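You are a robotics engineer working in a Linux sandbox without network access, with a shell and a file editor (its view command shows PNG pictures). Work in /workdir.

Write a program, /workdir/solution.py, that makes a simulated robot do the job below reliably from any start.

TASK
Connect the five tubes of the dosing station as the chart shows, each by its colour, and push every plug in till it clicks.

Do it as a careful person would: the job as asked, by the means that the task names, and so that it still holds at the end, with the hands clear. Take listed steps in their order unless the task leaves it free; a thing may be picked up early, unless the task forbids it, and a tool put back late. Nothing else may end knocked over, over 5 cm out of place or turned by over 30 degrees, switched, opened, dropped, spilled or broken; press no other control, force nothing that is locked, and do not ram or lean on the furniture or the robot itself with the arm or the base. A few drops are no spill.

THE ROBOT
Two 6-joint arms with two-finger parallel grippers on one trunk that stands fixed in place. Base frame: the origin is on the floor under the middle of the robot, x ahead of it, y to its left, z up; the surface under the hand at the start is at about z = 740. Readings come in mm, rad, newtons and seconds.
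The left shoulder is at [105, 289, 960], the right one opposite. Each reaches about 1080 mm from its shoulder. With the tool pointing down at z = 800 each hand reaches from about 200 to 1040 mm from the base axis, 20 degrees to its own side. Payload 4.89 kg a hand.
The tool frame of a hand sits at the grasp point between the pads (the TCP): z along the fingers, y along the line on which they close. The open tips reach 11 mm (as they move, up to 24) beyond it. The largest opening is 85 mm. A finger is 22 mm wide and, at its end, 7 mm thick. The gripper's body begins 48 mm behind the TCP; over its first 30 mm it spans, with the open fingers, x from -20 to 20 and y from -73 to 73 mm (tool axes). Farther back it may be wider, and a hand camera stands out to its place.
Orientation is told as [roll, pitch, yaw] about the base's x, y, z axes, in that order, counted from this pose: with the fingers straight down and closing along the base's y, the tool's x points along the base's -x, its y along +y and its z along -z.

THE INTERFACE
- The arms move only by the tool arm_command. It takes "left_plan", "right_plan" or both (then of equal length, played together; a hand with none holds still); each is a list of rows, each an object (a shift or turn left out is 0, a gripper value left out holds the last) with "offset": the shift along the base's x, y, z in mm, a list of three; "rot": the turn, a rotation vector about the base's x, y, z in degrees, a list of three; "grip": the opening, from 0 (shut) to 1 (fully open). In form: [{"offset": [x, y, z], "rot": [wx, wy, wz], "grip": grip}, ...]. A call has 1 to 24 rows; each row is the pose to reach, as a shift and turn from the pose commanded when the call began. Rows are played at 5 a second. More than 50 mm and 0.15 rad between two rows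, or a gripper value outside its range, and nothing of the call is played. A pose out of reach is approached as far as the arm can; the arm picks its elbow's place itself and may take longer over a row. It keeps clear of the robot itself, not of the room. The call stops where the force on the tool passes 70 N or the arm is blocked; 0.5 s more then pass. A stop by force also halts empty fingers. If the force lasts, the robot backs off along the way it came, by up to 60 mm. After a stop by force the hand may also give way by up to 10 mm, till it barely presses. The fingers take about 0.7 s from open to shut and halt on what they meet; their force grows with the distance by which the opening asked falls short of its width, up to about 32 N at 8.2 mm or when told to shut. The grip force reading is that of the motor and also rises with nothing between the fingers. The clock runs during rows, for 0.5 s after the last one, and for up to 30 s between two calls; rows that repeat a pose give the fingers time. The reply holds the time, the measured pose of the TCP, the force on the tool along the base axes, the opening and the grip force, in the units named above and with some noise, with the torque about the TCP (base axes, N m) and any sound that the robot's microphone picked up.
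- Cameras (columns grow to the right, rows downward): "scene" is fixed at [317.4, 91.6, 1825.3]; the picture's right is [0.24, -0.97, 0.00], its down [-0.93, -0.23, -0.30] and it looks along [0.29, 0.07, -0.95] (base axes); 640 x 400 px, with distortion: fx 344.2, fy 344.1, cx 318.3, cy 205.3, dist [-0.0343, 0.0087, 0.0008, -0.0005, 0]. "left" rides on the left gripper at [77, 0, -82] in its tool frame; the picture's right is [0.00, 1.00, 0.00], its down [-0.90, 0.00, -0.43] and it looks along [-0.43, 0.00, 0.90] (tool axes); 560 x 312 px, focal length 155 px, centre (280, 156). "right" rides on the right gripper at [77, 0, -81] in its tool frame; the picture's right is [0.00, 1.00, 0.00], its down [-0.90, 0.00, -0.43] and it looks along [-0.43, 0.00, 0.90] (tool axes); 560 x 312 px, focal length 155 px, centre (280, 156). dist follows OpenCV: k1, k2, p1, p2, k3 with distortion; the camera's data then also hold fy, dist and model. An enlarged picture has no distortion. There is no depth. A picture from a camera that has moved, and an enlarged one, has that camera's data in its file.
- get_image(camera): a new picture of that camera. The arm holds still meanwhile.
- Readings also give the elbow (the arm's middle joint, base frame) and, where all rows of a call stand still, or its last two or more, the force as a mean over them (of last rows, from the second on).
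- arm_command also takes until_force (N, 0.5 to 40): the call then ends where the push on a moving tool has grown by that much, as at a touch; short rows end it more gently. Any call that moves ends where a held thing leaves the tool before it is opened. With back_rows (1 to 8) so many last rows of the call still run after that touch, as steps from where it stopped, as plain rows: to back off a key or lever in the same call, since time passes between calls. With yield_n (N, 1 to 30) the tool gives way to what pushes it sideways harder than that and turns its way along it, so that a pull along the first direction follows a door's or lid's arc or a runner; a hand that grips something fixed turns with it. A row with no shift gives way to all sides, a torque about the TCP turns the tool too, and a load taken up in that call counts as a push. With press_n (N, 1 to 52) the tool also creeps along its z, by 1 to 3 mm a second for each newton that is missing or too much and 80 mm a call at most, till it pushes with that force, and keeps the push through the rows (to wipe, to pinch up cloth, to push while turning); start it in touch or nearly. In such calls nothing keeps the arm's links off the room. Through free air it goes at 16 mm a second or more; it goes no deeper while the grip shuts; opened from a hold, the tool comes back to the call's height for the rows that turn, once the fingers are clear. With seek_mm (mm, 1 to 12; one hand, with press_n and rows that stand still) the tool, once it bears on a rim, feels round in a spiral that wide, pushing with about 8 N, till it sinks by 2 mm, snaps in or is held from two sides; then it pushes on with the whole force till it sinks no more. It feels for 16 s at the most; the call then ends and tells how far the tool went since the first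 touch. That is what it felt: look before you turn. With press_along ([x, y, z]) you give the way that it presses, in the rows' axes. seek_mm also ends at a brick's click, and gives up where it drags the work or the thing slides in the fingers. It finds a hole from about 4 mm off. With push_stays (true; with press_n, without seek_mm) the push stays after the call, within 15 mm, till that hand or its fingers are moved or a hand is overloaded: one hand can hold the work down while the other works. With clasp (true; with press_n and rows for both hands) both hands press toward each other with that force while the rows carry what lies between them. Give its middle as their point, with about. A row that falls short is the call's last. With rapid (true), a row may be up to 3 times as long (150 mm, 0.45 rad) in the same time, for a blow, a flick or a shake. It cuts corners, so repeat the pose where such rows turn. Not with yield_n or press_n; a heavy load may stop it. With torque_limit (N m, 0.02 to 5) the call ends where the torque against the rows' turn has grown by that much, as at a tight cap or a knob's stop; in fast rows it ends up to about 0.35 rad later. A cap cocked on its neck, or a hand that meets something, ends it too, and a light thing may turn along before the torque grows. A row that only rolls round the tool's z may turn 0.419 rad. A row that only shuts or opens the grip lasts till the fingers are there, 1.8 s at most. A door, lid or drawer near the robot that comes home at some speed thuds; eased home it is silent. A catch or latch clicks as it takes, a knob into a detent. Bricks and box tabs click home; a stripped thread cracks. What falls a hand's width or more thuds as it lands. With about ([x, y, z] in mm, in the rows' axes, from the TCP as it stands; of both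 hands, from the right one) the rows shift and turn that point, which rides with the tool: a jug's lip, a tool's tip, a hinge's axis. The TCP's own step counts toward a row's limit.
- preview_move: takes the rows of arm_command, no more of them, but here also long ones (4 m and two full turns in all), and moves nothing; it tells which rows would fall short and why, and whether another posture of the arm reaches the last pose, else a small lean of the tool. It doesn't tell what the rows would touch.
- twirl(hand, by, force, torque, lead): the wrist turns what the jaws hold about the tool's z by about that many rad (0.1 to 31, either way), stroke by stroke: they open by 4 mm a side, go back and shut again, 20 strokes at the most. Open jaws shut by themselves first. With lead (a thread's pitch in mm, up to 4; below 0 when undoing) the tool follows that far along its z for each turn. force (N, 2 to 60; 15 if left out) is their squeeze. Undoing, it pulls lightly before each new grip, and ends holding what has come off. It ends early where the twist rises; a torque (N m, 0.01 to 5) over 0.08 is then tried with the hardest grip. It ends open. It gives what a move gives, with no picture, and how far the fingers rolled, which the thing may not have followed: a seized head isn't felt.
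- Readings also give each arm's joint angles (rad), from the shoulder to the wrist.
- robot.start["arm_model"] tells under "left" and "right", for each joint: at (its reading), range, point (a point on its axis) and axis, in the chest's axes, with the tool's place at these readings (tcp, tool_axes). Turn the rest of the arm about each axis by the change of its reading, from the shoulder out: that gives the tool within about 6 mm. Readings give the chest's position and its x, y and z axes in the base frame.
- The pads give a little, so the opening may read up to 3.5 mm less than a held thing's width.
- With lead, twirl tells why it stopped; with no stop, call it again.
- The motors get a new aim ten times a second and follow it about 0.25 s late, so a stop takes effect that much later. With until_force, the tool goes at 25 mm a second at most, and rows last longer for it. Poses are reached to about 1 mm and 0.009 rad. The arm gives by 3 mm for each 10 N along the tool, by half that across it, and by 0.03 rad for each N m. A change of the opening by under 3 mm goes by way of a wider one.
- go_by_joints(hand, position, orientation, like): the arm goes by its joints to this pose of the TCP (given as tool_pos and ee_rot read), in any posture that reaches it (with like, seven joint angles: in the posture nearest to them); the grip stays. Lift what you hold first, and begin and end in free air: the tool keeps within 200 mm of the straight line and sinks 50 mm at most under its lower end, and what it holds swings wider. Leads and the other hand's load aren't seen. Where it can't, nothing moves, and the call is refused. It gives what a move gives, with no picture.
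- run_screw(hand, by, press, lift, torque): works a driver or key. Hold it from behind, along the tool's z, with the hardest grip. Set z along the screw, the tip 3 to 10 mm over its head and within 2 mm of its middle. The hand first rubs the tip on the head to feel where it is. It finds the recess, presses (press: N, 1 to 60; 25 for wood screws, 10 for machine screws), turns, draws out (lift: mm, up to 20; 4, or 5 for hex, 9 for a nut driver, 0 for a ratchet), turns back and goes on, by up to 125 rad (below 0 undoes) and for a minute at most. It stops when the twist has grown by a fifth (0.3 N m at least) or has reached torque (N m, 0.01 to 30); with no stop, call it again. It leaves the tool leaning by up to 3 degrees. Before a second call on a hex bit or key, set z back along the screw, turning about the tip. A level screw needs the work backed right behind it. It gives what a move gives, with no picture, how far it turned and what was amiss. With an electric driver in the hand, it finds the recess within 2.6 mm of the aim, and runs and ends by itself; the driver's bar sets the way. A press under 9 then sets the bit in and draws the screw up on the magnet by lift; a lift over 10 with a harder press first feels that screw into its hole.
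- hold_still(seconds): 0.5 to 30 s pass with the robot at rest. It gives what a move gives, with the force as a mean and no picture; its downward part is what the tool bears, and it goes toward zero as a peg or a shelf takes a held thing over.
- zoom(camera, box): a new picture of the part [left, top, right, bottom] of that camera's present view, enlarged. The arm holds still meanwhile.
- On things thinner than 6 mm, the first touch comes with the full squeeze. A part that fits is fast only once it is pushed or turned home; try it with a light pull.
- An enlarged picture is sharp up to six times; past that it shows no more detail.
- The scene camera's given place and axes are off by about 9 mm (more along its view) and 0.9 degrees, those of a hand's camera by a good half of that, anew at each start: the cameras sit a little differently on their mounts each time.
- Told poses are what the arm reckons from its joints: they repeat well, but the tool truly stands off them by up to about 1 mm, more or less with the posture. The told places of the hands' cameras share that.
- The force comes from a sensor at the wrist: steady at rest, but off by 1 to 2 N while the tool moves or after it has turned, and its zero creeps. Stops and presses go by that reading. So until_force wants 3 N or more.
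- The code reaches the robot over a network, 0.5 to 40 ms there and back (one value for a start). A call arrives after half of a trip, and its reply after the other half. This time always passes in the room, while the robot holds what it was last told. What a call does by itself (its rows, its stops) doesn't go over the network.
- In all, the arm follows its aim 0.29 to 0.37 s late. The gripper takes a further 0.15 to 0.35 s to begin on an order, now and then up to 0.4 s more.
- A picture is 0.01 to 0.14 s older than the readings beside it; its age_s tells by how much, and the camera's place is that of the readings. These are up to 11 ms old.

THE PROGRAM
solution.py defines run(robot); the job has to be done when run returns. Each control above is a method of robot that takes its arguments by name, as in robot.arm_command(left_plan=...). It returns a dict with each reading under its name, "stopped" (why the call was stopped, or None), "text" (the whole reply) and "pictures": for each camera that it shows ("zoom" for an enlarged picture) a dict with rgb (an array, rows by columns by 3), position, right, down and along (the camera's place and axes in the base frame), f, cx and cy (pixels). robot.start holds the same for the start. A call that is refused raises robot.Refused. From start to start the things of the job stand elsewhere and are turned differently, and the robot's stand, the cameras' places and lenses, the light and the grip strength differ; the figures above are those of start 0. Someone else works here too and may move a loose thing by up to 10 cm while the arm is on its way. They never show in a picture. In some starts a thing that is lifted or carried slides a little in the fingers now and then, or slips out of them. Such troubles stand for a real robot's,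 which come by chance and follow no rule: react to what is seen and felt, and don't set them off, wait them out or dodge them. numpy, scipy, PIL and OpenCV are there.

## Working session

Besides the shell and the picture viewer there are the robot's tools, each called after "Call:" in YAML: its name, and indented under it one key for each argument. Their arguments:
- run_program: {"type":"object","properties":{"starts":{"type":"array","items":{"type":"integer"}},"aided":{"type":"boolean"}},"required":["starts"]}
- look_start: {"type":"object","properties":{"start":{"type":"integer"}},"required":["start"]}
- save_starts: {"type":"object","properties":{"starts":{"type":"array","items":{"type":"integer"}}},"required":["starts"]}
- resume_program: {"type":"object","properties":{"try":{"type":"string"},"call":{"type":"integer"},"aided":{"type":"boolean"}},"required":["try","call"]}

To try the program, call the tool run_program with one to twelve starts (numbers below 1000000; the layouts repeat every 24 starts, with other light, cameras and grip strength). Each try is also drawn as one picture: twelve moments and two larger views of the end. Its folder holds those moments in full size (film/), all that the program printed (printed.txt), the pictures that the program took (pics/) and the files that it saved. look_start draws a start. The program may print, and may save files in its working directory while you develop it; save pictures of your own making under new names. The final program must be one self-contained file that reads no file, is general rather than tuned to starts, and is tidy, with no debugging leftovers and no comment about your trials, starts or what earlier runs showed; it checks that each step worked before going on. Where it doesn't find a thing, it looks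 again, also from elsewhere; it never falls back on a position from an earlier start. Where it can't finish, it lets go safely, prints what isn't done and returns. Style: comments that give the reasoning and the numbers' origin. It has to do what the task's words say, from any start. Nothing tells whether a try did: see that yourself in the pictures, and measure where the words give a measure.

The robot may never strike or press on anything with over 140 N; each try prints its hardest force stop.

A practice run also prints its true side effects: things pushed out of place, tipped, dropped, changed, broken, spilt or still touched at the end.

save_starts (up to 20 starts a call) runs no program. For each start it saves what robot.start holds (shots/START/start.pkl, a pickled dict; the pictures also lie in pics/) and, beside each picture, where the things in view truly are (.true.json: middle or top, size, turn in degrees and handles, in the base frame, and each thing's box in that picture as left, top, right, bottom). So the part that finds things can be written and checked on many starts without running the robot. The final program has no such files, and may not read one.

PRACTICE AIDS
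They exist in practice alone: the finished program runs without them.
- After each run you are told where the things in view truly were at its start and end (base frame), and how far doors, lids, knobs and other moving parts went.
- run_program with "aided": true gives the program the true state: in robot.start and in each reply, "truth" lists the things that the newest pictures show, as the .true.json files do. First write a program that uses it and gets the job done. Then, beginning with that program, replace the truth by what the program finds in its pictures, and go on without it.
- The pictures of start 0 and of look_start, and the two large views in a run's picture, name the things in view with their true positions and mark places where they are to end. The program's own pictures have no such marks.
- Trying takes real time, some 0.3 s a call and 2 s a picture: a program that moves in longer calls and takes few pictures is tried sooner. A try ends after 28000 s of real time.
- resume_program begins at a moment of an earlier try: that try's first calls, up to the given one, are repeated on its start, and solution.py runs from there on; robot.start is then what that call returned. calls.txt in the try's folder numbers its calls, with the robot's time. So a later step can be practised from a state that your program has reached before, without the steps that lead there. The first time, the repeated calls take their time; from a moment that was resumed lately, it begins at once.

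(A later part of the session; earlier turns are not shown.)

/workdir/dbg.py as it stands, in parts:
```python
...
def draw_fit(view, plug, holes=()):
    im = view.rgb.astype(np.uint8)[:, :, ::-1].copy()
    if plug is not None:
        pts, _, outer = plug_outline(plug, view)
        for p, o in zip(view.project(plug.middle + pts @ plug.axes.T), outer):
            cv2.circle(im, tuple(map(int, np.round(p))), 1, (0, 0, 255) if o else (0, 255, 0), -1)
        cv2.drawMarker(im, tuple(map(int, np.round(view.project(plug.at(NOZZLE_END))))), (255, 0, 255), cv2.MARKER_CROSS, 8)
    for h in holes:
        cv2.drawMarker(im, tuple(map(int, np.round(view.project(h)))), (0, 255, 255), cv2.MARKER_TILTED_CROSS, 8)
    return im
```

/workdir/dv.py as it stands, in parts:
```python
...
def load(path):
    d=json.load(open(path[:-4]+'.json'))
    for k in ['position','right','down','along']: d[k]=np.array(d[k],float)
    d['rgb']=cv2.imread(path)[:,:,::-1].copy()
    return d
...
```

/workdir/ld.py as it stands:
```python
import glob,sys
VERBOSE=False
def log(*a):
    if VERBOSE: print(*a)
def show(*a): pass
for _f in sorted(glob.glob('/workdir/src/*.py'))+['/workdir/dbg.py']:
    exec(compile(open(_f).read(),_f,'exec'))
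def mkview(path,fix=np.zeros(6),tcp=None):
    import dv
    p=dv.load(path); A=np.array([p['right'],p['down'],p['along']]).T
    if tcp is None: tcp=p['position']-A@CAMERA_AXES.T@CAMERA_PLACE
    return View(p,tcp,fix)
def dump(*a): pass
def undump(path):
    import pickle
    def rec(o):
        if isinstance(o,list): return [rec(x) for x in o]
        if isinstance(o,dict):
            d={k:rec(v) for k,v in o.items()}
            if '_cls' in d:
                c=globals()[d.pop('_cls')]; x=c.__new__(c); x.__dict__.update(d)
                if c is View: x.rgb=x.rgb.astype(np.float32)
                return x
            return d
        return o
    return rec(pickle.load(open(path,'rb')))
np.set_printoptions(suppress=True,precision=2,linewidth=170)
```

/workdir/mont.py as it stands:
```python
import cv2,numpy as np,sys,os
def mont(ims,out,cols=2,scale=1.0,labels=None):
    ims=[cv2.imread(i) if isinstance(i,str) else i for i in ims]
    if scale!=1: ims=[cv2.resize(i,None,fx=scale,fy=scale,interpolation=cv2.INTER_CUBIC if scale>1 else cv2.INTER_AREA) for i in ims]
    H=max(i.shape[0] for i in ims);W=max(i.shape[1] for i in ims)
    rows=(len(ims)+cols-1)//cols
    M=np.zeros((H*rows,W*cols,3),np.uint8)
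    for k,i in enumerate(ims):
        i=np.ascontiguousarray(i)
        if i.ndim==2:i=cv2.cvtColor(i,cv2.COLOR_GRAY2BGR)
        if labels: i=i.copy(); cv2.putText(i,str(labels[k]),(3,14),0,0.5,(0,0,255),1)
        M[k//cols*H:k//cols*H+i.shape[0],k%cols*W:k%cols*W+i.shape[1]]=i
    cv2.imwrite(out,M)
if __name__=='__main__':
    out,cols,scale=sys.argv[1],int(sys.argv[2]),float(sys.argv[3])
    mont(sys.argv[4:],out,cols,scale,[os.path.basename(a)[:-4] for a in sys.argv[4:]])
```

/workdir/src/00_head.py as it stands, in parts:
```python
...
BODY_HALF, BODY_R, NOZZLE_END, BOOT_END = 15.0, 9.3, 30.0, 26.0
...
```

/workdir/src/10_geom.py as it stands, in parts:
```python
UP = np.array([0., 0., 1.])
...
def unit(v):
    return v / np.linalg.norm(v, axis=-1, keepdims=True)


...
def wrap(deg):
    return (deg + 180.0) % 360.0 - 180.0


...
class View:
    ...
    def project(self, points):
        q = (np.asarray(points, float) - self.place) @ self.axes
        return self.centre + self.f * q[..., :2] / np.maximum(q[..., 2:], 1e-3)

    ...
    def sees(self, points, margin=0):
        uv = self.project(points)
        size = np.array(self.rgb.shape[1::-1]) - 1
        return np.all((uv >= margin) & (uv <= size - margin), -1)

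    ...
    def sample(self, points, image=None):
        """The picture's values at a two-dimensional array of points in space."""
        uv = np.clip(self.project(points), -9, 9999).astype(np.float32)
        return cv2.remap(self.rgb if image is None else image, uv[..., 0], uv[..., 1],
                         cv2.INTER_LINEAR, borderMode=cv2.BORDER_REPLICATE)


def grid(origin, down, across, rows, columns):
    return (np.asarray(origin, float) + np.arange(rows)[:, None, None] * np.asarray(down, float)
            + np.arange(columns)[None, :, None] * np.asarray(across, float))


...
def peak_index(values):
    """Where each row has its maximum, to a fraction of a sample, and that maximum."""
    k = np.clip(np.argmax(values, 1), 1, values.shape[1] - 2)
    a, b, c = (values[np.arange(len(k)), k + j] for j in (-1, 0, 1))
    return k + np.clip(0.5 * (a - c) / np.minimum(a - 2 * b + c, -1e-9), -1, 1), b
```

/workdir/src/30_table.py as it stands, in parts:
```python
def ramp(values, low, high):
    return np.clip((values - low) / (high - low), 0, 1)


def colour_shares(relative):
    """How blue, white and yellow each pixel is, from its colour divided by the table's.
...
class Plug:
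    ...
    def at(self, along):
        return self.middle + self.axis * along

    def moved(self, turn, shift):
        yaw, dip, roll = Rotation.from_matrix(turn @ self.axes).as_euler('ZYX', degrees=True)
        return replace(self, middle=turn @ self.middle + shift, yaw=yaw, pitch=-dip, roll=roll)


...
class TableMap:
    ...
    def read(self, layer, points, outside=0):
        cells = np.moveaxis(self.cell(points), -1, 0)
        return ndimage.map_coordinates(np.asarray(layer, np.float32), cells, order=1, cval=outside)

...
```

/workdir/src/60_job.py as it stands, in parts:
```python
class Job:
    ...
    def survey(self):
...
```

View /workdir/v/a.png

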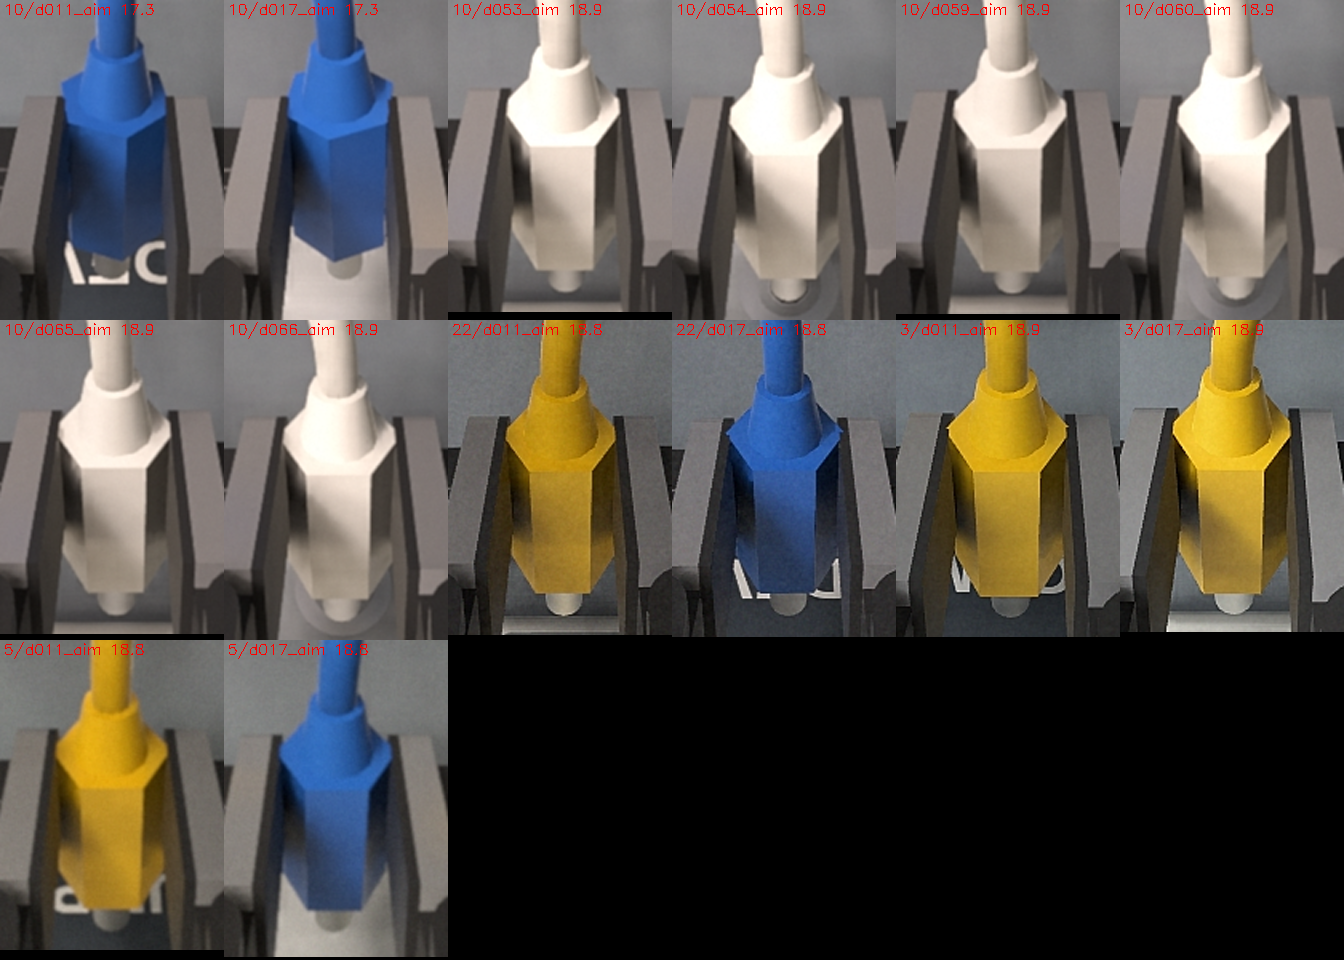

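```bash
cd /workdir && cat > src/35_fit.py <<'E'
def plug_outline(plug, view):
    """Marks on the visible edges of a plug's body, in the plug's axes.

    Gives each mark's place, its edge's direction, whether that borders on the background, and the
    part it is on: -1 for the rear, 0 for the sides, 1 for the front.
    """
    eye = plug.axes.T @ (view.place - plug.middle)
    corners = np.radians(np.arange(7) * 60.0)
    ring = BODY_R * np.stack([np.zeros(7), np.cos(corners), np.sin(corners)], 1)
    normals = unit(ring[:-1] + ring[1:])
    faces = normals @ eye > BODY_R * 0.866 + 0.06 * np.linalg.norm(eye)
    marks = []
    for k in range(6):
        if faces[k] or faces[k - 1]:
            marks += [(ring[k] + [u, 0, 0], [1.0, 0, 0], faces[k] != faces[k - 1], 0) for u in (-11, -5.5, 0, 5.5, 11)]
        for end in (-1, 1):
            cap = end * eye[0] > BODY_HALF + 0.06 * np.linalg.norm(eye)
            if faces[k] or cap:
                edge = ring[k + 1] - ring[k]
                marks += [(ring[k] + edge * part + [end * BODY_HALF, 0, 0], edge / BODY_R, faces[k] != cap, end)
                          for part in (0.2, 0.5, 0.8)]
    points, directions, outer, parts = (np.array(column) for column in zip(*marks))
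    # The boot hides some of the outline or lies right behind it.
    boot = np.array([[-u, 0, 0] for u in np.arange(BODY_HALF, BOOT_END + 12, 2)])
    off_ray = np.linalg.norm(np.cross(boot[None] - eye, unit(points - eye)[:, None]), axis=2)
    keep = ~outer | (off_ray > np.linspace(7.2, 4.2, len(boot))).all(1)
    return points[keep], directions[keep], outer[keep], parts[keep]


def fit_plug(prior, sigmas, starts, reaches, views, station):
    """Fits the body's edges to the pictures, from each of the starts; the best fit is returned.

    starts and sigmas hold changes of the prior: along, to the left, up, yaw, pitch and roll. Each
    round seeks edges within its reach: beyond 2 mm the colour's outline, else any sharp edge. The
    score is the share of the edges that were found where they should be.
    """
    layers = []
    for view in views:
        relative = view.relative(station)
        layers.append((colour_shares(relative)[..., prior.colour].copy(), np.sqrt(relative)))
    sigmas, frame = np.array(sigmas, float), prior.axes

    def placed(x):
        turn = Rotation.from_euler('ZYX', [x[3], -x[4], x[5]], degrees=True).as_matrix()
        return prior.middle + frame @ x[:3], frame @ turn

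    def edges_near(plug, view, share, colours, reach):
        local, directions, outer, parts = plug_outline(plug, view)
        points, directions = plug.middle + local @ plug.axes.T, directions @ plug.axes.T
        normals = unit(np.cross(directions, points - view.place))
        normals *= np.sign(np.sum(normals * (points - plug.middle), 1))[:, None]
        steps, pitch = np.linspace(-reach - 0.6, reach + 0.6, 41, retstep=True)
        lines = [points[:, None] + directions[:, None] * shift + normals[:, None] * steps[:, None]
                 for shift in (-1, 0, 1)]
        if reach > 2:
            values = -np.mean([view.sample(line, share) for line in lines], 0)
            slope = ndimage.gaussian_filter1d(values, 0.6 / pitch, axis=1, order=1, mode='nearest') * outer[:, None]
        else:
            values = np.mean([view.sample(line, colours) for line in lines], 0)
            slope = ndimage.gaussian_filter1d(values, 0.25 / pitch, axis=1, order=1, mode='nearest')
            slope = 2 * np.linalg.norm(slope, axis=2)
        index, height = peak_index(slope / pitch * np.exp(-0.5 * (steps / reach) ** 2))
        strength = np.clip(height / 0.25, 0, 1) * view.sees(points, 3) * (index > 1) * (index < 39)
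        return local, normals, points + normals * (steps[0] + index * pitch)[:, None], strength, parts

    def misses(x, local, normals, seen):
        middle, axes = placed(x)
        return np.sum((middle + local @ axes.T - seen) * normals, 1)

    best = None
    for x in np.array(starts, float):
        for reach in reaches:
            plug = Plug(prior.colour, x[:3], *x[3:]).moved(frame, prior.middle)
            found = [edges_near(plug, view, *layer, reach) for view, layer in zip(views, layers)]
            *marks, strength, parts = map(np.concatenate, zip(*found))
            miss = misses(x, *marks)
            slopes = np.stack([misses(x + 0.1 * e, *marks) - miss for e in np.eye(6)], 1) / 0.1
            step = np.zeros(6)
            for scale in (1.0, 0.5, 0.25):
                # Neighbouring marks err together, so each counts as if it were good to 0.5 mm.
                weight = strength / (1 + ((miss + slopes @ step) / (scale * reach)) ** 2) / 0.5 ** 2
                step = np.linalg.solve(slopes.T * weight @ slopes + np.diag(sigmas ** -2),
                                       -slopes.T * weight @ miss - x * sigmas ** -2)
            x = x + step
        plug = Plug(prior.colour, x[:3], *x[3:]).moved(frame, prior.middle)
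        # The rear half is the part that the fingers don't shade.
        top = plug.middle + grid([-14, -3, 0], [2, 0, 0], [0, 2, 0], 8, 4) @ frame.T + UP * 8
        filled = np.mean([view.sample(top, layer[0]).mean() for view, layer in zip(views, layers)])
        agreed = strength * (np.abs(misses(x, *marks)) < 0.35)
        plug.score = float(np.mean([agreed[parts == part].mean() for part in (-1, 0, 1)]) * min(1, filled / 0.5))
        merit = plug.score - 0.015 * np.sum((x / sigmas) ** 2)
        if best is None or merit > best[0]:
            best = merit, plug
    return best[1]
E
sed -i 's/pts, _, outer = plug_outline/pts, _, outer, _ = plug_outline/' dbg.py
cat > t_held.py <<'E'
from ld import *
import pickle,time,sys
from mont import mont
H=pickle.load(open(sys.argv[1],'rb')); ims=[];lab=[]; out=[]
rng=np.random.default_rng(0)
for n,c,z,fix,tcp,w,tilt,d in H:
    v=mkview(z,fix,tcp); st=undump(sorted(glob.glob(d+'/*survey.pkl'))[0])[0]
    res=[]
    for e in [(0,0,0),(4,2,7),(-5,-1,-8)]:
        prior=Plug(c,np.array([-4+e[0],0,18.7+e[1]]),180.,tilt+e[2],180.).moved(v.tool,v.tcp)
        rolls=[0] if w>18.3 else [-25,25]
        starts=[[a,0,0,0,p,r] for a in (0,-3.5,3.5,-7,7) for p in (0,-8,8,-16,16) for r in rolls]
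        t=time.time(); p=fit_plug(prior,[5,.4,3,1,10,25],starts,(2,1.4,1,.7,.7),[v],st); t=time.time()-t
        res.append(p.moved(v.tool.T,-v.tool.T@v.tcp))
    h=res[0]; dev=max(np.linalg.norm(r.at(30)-h.at(30)) for r in res)
    out.append('%s c%d %.0f %.0f p%.0f r%.0f s%.2f d%.1f'%(n[9:-4],c,h.middle[0],h.middle[2],h.pitch,wrap(h.roll-180),h.score,dev))
print(t)
for i in range(0,len(out),4): print(' | '.join(out[i:i+4]))
E
python t_held.py held.pkl
```

```text
0.19702553749084473
10/d005 c0 -3 20 p18 r-1 s0.84 d0.5 | 10/d006 c0 -4 20 p17 r-2 s0.83 d0.2 | 10/d011 c0 -2 21 p11 r19 s0.81 d9.0 | 10/d012 c0 -2 22 p11 r19 s0.81 d19.7
10/d017 c0 -1 21 p12 r-23 s0.84 d0.7 | 10/d018 c0 -2 21 p12 r-22 s0.87 d2.4 | 10/d023 c0 -4 19 p10 r-2 s0.82 d0.6 | 10/d024 c0 -4 19 p10 r-1 s0.85 d0.5
10/d029 c2 -4 19 p10 r-1 s0.87 d0.6 | 10/d030 c2 -4 19 p10 r-1 s0.88 d1.0 | 10/d035 c2 -7 19 p10 r26 s0.93 d0.4 | 10/d036 c2 -7 19 p9 r27 s0.98 d2.2
10/d041 c2 -2 18 p10 r-0 s0.91 d1.5 | 10/d042 c2 -3 19 p10 r-0 s0.89 d0.3 | 10/d047 c2 2 20 p18 r-19 s0.65 d22.1 | 10/d048 c2 -0 16 p-7 r-22 s0.66 d16.1
10/d053 c1 -3 18 p10 r-1 s0.87 d0.6 | 10/d054 c1 -3 18 p11 r-1 s0.85 d0.4 | 10/d059 c1 -3 18 p11 r-0 s0.85 d0.4 | 10/d060 c1 -3 18 p11 r-0 s0.85 d0.5
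10/d065 c1 -4 18 p10 r-0 s0.84 d0.4 | 10/d066 c1 -3 18 p10 r-0 s0.90 d0.4 | 10/d071 c1 -3 18 p10 r-1 s0.84 d0.3 | 10/d072 c1 -3 18 p10 r-1 s0.80 d0.2
10/d077 c1 -3 18 p10 r-1 s0.85 d0.5 | 10/d078 c1 -3 21 p20 r0 s0.76 d8.0 | 10/d083 c1 -4 18 p18 r-1 s0.79 d0.6 | 10/d084 c1 -3 18 p18 r-1 s0.85 d0.2
22/d005 c0 -2 21 p6 r12 s0.83 d2.5 | 22/d006 c0 -3 21 p10 r14 s0.89 d0.2 | 22/d011 c2 -4 19 p10 r-0 s0.91 d1.1 | 22/d012 c2 -5 19 p10 r-1 s0.88 d0.4
22/d017 c0 -4 19 p10 r-1 s0.79 d6.1 | 22/d018 c0 -4 19 p10 r-0 s0.86 d0.9 | 3/d005 c2 -3 19 p10 r0 s0.91 d0.4 | 3/d006 c2 -3 19 p10 r-0 s0.90 d0.5
3/d011 c2 -4 19 p10 r-0 s0.93 d0.5 | 3/d012 c2 -3 19 p10 r-0 s0.90 d0.3 | 3/d017 c2 -4 19 p10 r-0 s0.88 d0.5 | 3/d018 c2 -4 19 p10 r-0 s0.90 d0.4
3/d023 c2 -7 18 p-2 r28 s0.97 d13.2 | 3/d024 c2 -8 18 p-2 r28 s1.00 d13.7 | 3/d029 c0 -4 22 p11 r16 s0.80 d6.3 | 3/d030 c0 -3 22 p6 r15 s0.82 d1.9
3/d035 c0 -5 19 p10 r-0 s0.86 d0.5 | 3/d036 c0 -6 19 p9 r-0 s0.87 d0.4 | 3/d041 c0 -5 19 p10 r-0 s0.87 d0.4 | 3/d042 c0 -5 19 p10 r-0 s0.88 d0.6
3/d047 c0 -4 19 p10 r-0 s0.88 d0.4 | 3/d048 c0 -4 19 p10 r-0 s0.86 d0.4 | 3/d053 c1 -4 19 p10 r1 s0.96 d0.4 | 3/d054 c1 -4 19 p10 r1 s0.90 d0.2
3/d059 c1 -3 18 p10 r0 s0.87 d0.3 | 3/d060 c1 -3 18 p10 r0 s0.90 d0.5 | 3/d065 c1 -5 19 p10 r2 s0.93 d0.4 | 3/d066 c1 -3 21 p19 r2 s0.77 d6.9
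3/d071_bad c1 -3 17 p10 r18 s0.83 d2.2 | 3/d076 c1 -3 17 p10 r7 s0.91 d0.3 | 3/d077 c1 -3 19 p2 r7 s0.70 d9.6 | 3/d082 c1 -4 18 p10 r8 s0.88 d0.5
3/d083 c1 -3 19 p17 r9 s0.67 d7.5 | 5/d005 c2 -2 22 p11 r-23 s0.87 d0.5 | 5/d006 c2 -2 22 p11 r-23 s0.87 d0.5 | 5/d011 c2 -4 19 p10 r1 s0.95 d0.5
5/d012 c2 -4 19 p10 r1 s0.92 d1.0 | 5/d017 c0 -4 19 p11 r0 s0.89 d0.5 | 5/d018 c0 -4 19 p11 r0 s0.89 d0.6 | 5/d023 c0 -4 19 p10 r-0 s0.82 d0.5
5/d024 c0 -4 19 p10 r-0 s0.87 d0.8
```

```bash
cd /workdir && cat > t_held2.py <<'E'
from ld import *
import pickle,time,sys
from mont import mont
H=pickle.load(open(sys.argv[1],'rb')); ims=[];lab=[]
for n,c,z,fix,tcp,w,tilt,d in H:
    if not any(n[9:].startswith(k) for k in sys.argv[2:]): continue
    v=mkview(z,fix,tcp); st=undump(sorted(glob.glob(d+'/*survey.pkl'))[0])[0]
    prior=Plug(c,np.array([-4,0,18.7]),180.,tilt,180.).moved(v.tool,v.tcp)
    rolls=[0] if w>18.3 else [-25,25]
    starts=[[a,0,0,0,p,r] for a in (0,-3.5,3.5,-7,7) for p in (0,-8,8,-16,16) for r in rolls]
    p=fit_plug(prior,[5,.4,3,1,10,25],starts,(2,1.4,1,.7,.7),[v],st)
    u=v.project(v.tcp+v.tool@[0,0,19]).astype(int); o=np.array([u[0]-50,max(u[1]-70,0)])
    im=cv2.resize(v.rgb[o[1]:o[1]+160,o[0]:o[0]+100].astype(np.uint8)[:,:,::-1],None,fx=2.4,fy=2.4,interpolation=cv2.INTER_CUBIC)
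    pts=plug_outline(p,v)[0]
    for q in (v.project(p.middle+pts@p.axes.T)-o+.5)*2.4: cv2.circle(im,tuple(map(int,q)),1,(0,0,255),-1)
    ims.append(im); lab.append(n[9:]+' %.1f %.2f'%(w,p.score))
mont(ims,'v/a.png',6,1,lab)
E
python t_held2.py held.pkl 10/d078 10/d047 10/d048 3/d066 3/d077 3/d083
```

```text
(no output)
```

View /workdir/v/a.png

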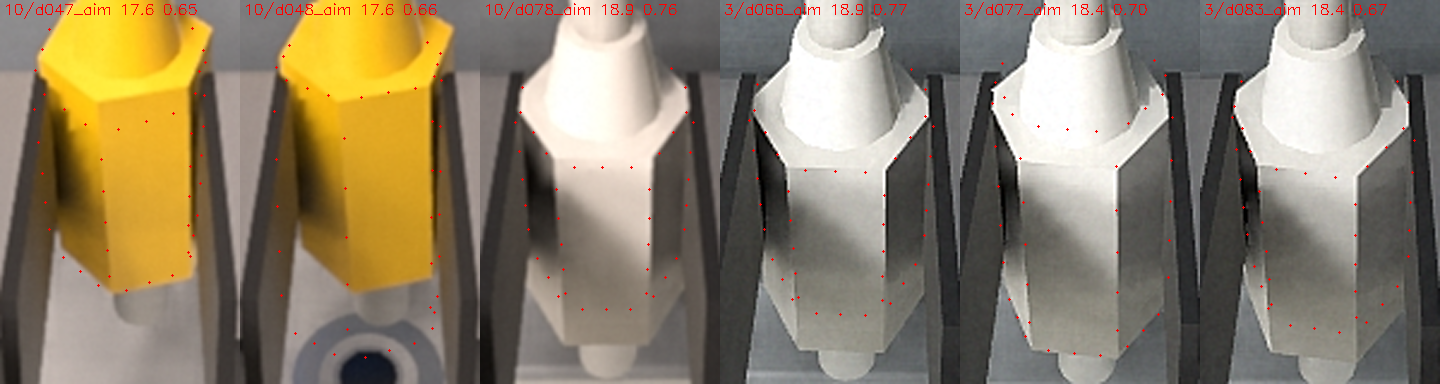

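```bash
cd /workdir && python - <<'E'
p='src/35_fit.py'; s=open(p).read()
a=s.index("        steps, pitch = np.linspace"); b=s.index("    def misses")
s=s[:a]+'''        steps, pitch = np.linspace(-reach - 1.5, reach + 1.5, 41, retstep=True)
        lines = [points[:, None] + directions[:, None] * shift + normals[:, None] * steps[:, None]
                 for shift in (-1, 0, 1)]
        if reach > 2:
            values = -np.mean([view.sample(line, share) for line in lines], 0)
            slope = ndimage.gaussian_filter1d(values, 0.6 / pitch, axis=1, order=1, mode='nearest') * outer[:, None]
        else:
            values = np.mean([view.sample(line, colours) for line in lines], 0)
            slope = ndimage.gaussian_filter1d(values, 0.3 / pitch, axis=1, order=1, mode='nearest')
            slope = 2 * np.linalg.norm(slope, axis=2)
        # An edge is a peak of the slope; a shadow's soft border is steep all along.
        slope = (slope - np.median(slope, 1, keepdims=True)) / pitch
        is_peak = slope == ndimage.maximum_filter1d(slope, 3, axis=1)
        chosen = np.argmax(np.clip(slope, 0, 0.8) * is_peak * np.exp(-0.5 * (steps / reach) ** 2), 1)
        index, height = peak_index(np.where(np.abs(np.arange(41) - chosen[:, None]) <= 1, slope, -9))
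        strength = ramp(height, 0.04, 0.3) * view.sees(points, 3) * (np.abs(index - 20) < 18)
        return local, normals, points + normals * (steps[0] + index * pitch)[:, None], strength, parts

'''+s[b:]
open(p,'w').write(s)
E
sed -i 's/for a in (0,-3.5,3.5,-7,7)/for a in range(-12,13,3)/' t_held.py t_held2.py; python t_held.py held.pkl
```

```text
0.5245134830474854
10/d005 c0 -4 20 p18 r-2 s0.67 d0.4 | 10/d006 c0 -3 20 p18 r-2 s0.66 d0.2 | 10/d011 c0 -1 16 p3 r-25 s0.59 d10.2 | 10/d012 c0 -2 21 p11 r19 s0.60 d1.0
10/d017 c0 -2 22 p11 r37 s0.75 d0.5 | 10/d018 c0 -2 22 p12 r-22 s0.77 d0.5 | 10/d023 c0 -4 19 p11 r-2 s0.68 d0.7 | 10/d024 c0 -3 18 p11 r-1 s0.69 d0.5
10/d029 c2 -3 18 p11 r-1 s0.79 d0.4 | 10/d030 c2 -3 18 p11 r-1 s0.82 d0.6 | 10/d035 c2 -7 19 p10 r26 s0.88 d0.5 | 10/d036 c2 -7 19 p9 r27 s0.89 d0.3
10/d041 c2 -2 18 p10 r-1 s0.79 d0.4 | 10/d042 c2 -2 18 p10 r-1 s0.78 d0.5 | 10/d047 c2 1 23 p11 r-19 s0.58 d0.5 | 10/d048 c2 1 23 p11 r-18 s0.51 d9.5
10/d053 c1 -3 18 p11 r-1 s0.74 d0.9 | 10/d054 c1 -3 18 p11 r-0 s0.70 d0.6 | 10/d059 c1 -3 18 p11 r0 s0.73 d0.5 | 10/d060 c1 -3 18 p11 r-0 s0.70 d0.7
10/d065 c1 -3 18 p10 r-0 s0.74 d0.4 | 10/d066 c1 -3 18 p11 r0 s0.73 d0.5 | 10/d071 c1 -2 17 p10 r-1 s0.66 d0.8 | 10/d072 c1 -2 17 p11 r-1 s0.68 d0.3
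10/d077 c1 -3 17 p11 r-1 s0.65 d0.7 | 10/d078 c1 -3 18 p11 r-0 s0.56 d8.8 | 10/d083 c1 -4 18 p18 r-1 s0.65 d0.8 | 10/d084 c1 -3 17 p19 r-0 s0.73 d0.3
22/d005 c0 -3 21 p11 r15 s0.72 d0.7 | 22/d006 c0 -3 21 p10 r15 s0.75 d1.1 | 22/d011 c2 -4 18 p10 r-0 s0.84 d0.3 | 22/d012 c2 -4 19 p10 r-1 s0.85 d0.5
22/d017 c0 -4 18 p10 r-1 s0.72 d0.7 | 22/d018 c0 -4 18 p10 r-0 s0.78 d0.5 | 3/d005 c2 -3 18 p10 r0 s0.82 d0.6 | 3/d006 c2 -3 18 p11 r-0 s0.86 d0.5
3/d011 c2 -3 18 p10 r-0 s0.85 d0.5 | 3/d012 c2 -3 19 p10 r-0 s0.81 d0.3 | 3/d017 c2 -4 19 p10 r-0 s0.84 d0.4 | 3/d018 c2 -4 19 p10 r-0 s0.84 d0.4
3/d023 c2 -7 18 p-2 r28 s0.86 d0.6 | 3/d024 c2 -8 18 p-2 r28 s0.93 d0.3 | 3/d029 c0 -4 22 p11 r16 s0.75 d0.3 | 3/d030 c0 -3 21 p11 r15 s0.73 d0.3
3/d035 c0 -5 18 p10 r-0 s0.74 d0.4 | 3/d036 c0 -5 18 p10 r-0 s0.77 d0.4 | 3/d041 c0 -5 19 p10 r-0 s0.82 d0.3 | 3/d042 c0 -5 19 p10 r-0 s0.83 d0.4
3/d047 c0 -4 19 p10 r-0 s0.81 d0.7 | 3/d048 c0 -4 19 p10 r-0 s0.77 d0.6 | 3/d053 c1 -4 19 p10 r1 s0.82 d0.2 | 3/d054 c1 -4 19 p10 r1 s0.75 d0.3
3/d059 c1 -3 18 p10 r-0 s0.74 d0.4 | 3/d060 c1 -3 18 p10 r1 s0.81 d0.4 | 3/d065 c1 -4 19 p10 r2 s0.85 d0.2 | 3/d066 c1 -3 21 p19 r2 s0.53 d6.4
3/d071_bad c1 -3 17 p10 r18 s0.78 d0.4 | 3/d076 c1 -4 18 p9 r7 s0.77 d0.4 | 3/d077 c1 -3 18 p10 r7 s0.63 d5.7 | 3/d082 c1 -3 17 p10 r8 s0.81 d0.8
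3/d083 c1 -4 18 p10 r8 s0.57 d8.0 | 5/d005 c2 -2 21 p11 r37 s0.83 d0.4 | 5/d006 c2 -2 21 p11 r36 s0.82 d0.1 | 5/d011 c2 -4 18 p11 r0 s0.79 d0.4
5/d012 c2 -4 18 p10 r0 s0.82 d0.4 | 5/d017 c0 -3 18 p12 r-0 s0.76 d0.8 | 5/d018 c0 -3 18 p11 r0 s0.70 d0.4 | 5/d023 c0 -4 18 p11 r-0 s0.69 d0.7
5/d024 c0 -4 18 p10 r-0 s0.70 d0.5
```

```bash
cd /workdir && ls && wc -l src/*.py && cat build.py dbg_run.py
```

```text
build.py
dbg.py
dbg_run.py
dv.py
fix.pkl
held.pkl
ld.py
lg.sh
lib0.py
mk_held.py
mont.py
pics
runs
shots
solution.py
src
start0
t_cal.py
t_dim.py
t_fit.py
t_held.py
t_held2.py
t_map.py
t_wall.py
v
v_all.py
   64 src/00_head.py
  130 src/10_geom.py
   48 src/20_holes.py
  141 src/25_station.py
  249 src/30_table.py
   98 src/35_fit.py
  148 src/40_hand.py
  168 src/45_plugging.py
   83 src/50_setup.py
  124 src/60_job.py
 1253 total
import glob,sys,re
final='final' in sys.argv
parts=[open(f).read().rstrip('\n') for f in sorted(glob.glob('/workdir/src/*.py'))]
if not final: parts.insert(1,open('/workdir/dbg_run.py').read()+'\n\n'+open('/workdir/dbg.py').read())
s='\n\n\n'.join(parts)+'\n'
if final: s=''.join(l for l in s.splitlines(True) if not l.rstrip().endswith('#DBG'))
compile(s,'solution.py','exec'); open('/workdir/solution.py','w').write(s); print(len(s.splitlines()),'lines')
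import pickle as _pickle, time as _time
VERBOSE = False
np.set_printoptions(suppress=True, precision=2, linewidth=200)
_LOG = open('log.txt', 'w')
_T0 = _time.time()
_N = [0]
def log(*a):
    print('%5.0f' % (_time.time() - _T0), *a, file=_LOG, flush=True)
def show(name, im):
    _N[0] += 1
    cv2.imwrite('d%03d_%s.jpg' % (_N[0], name), im)
    log('   picture d%03d_%s' % (_N[0], name))
def _plain(o):
    if isinstance(o, (list, tuple)): return [_plain(x) for x in o]
    if isinstance(o, dict): return {k: _plain(v) for k, v in o.items()}
    if type(o).__name__ == 'View': return dict(_cls='View', **{**o.__dict__, 'rgb': o.rgb.astype(np.uint8)})
    if type(o).__name__ in ('Station', 'Unit', 'Plug', 'Tube'): return dict(_cls=type(o).__name__, **_plain(o.__dict__))
    return o
def dump(name, o):
    _N[0] += 1
    _pickle.dump(_plain(o), open('d%03d_%s.pkl' % (_N[0], name), 'wb'))
    log('   dump d%03d_%s' % (_N[0], name))
```

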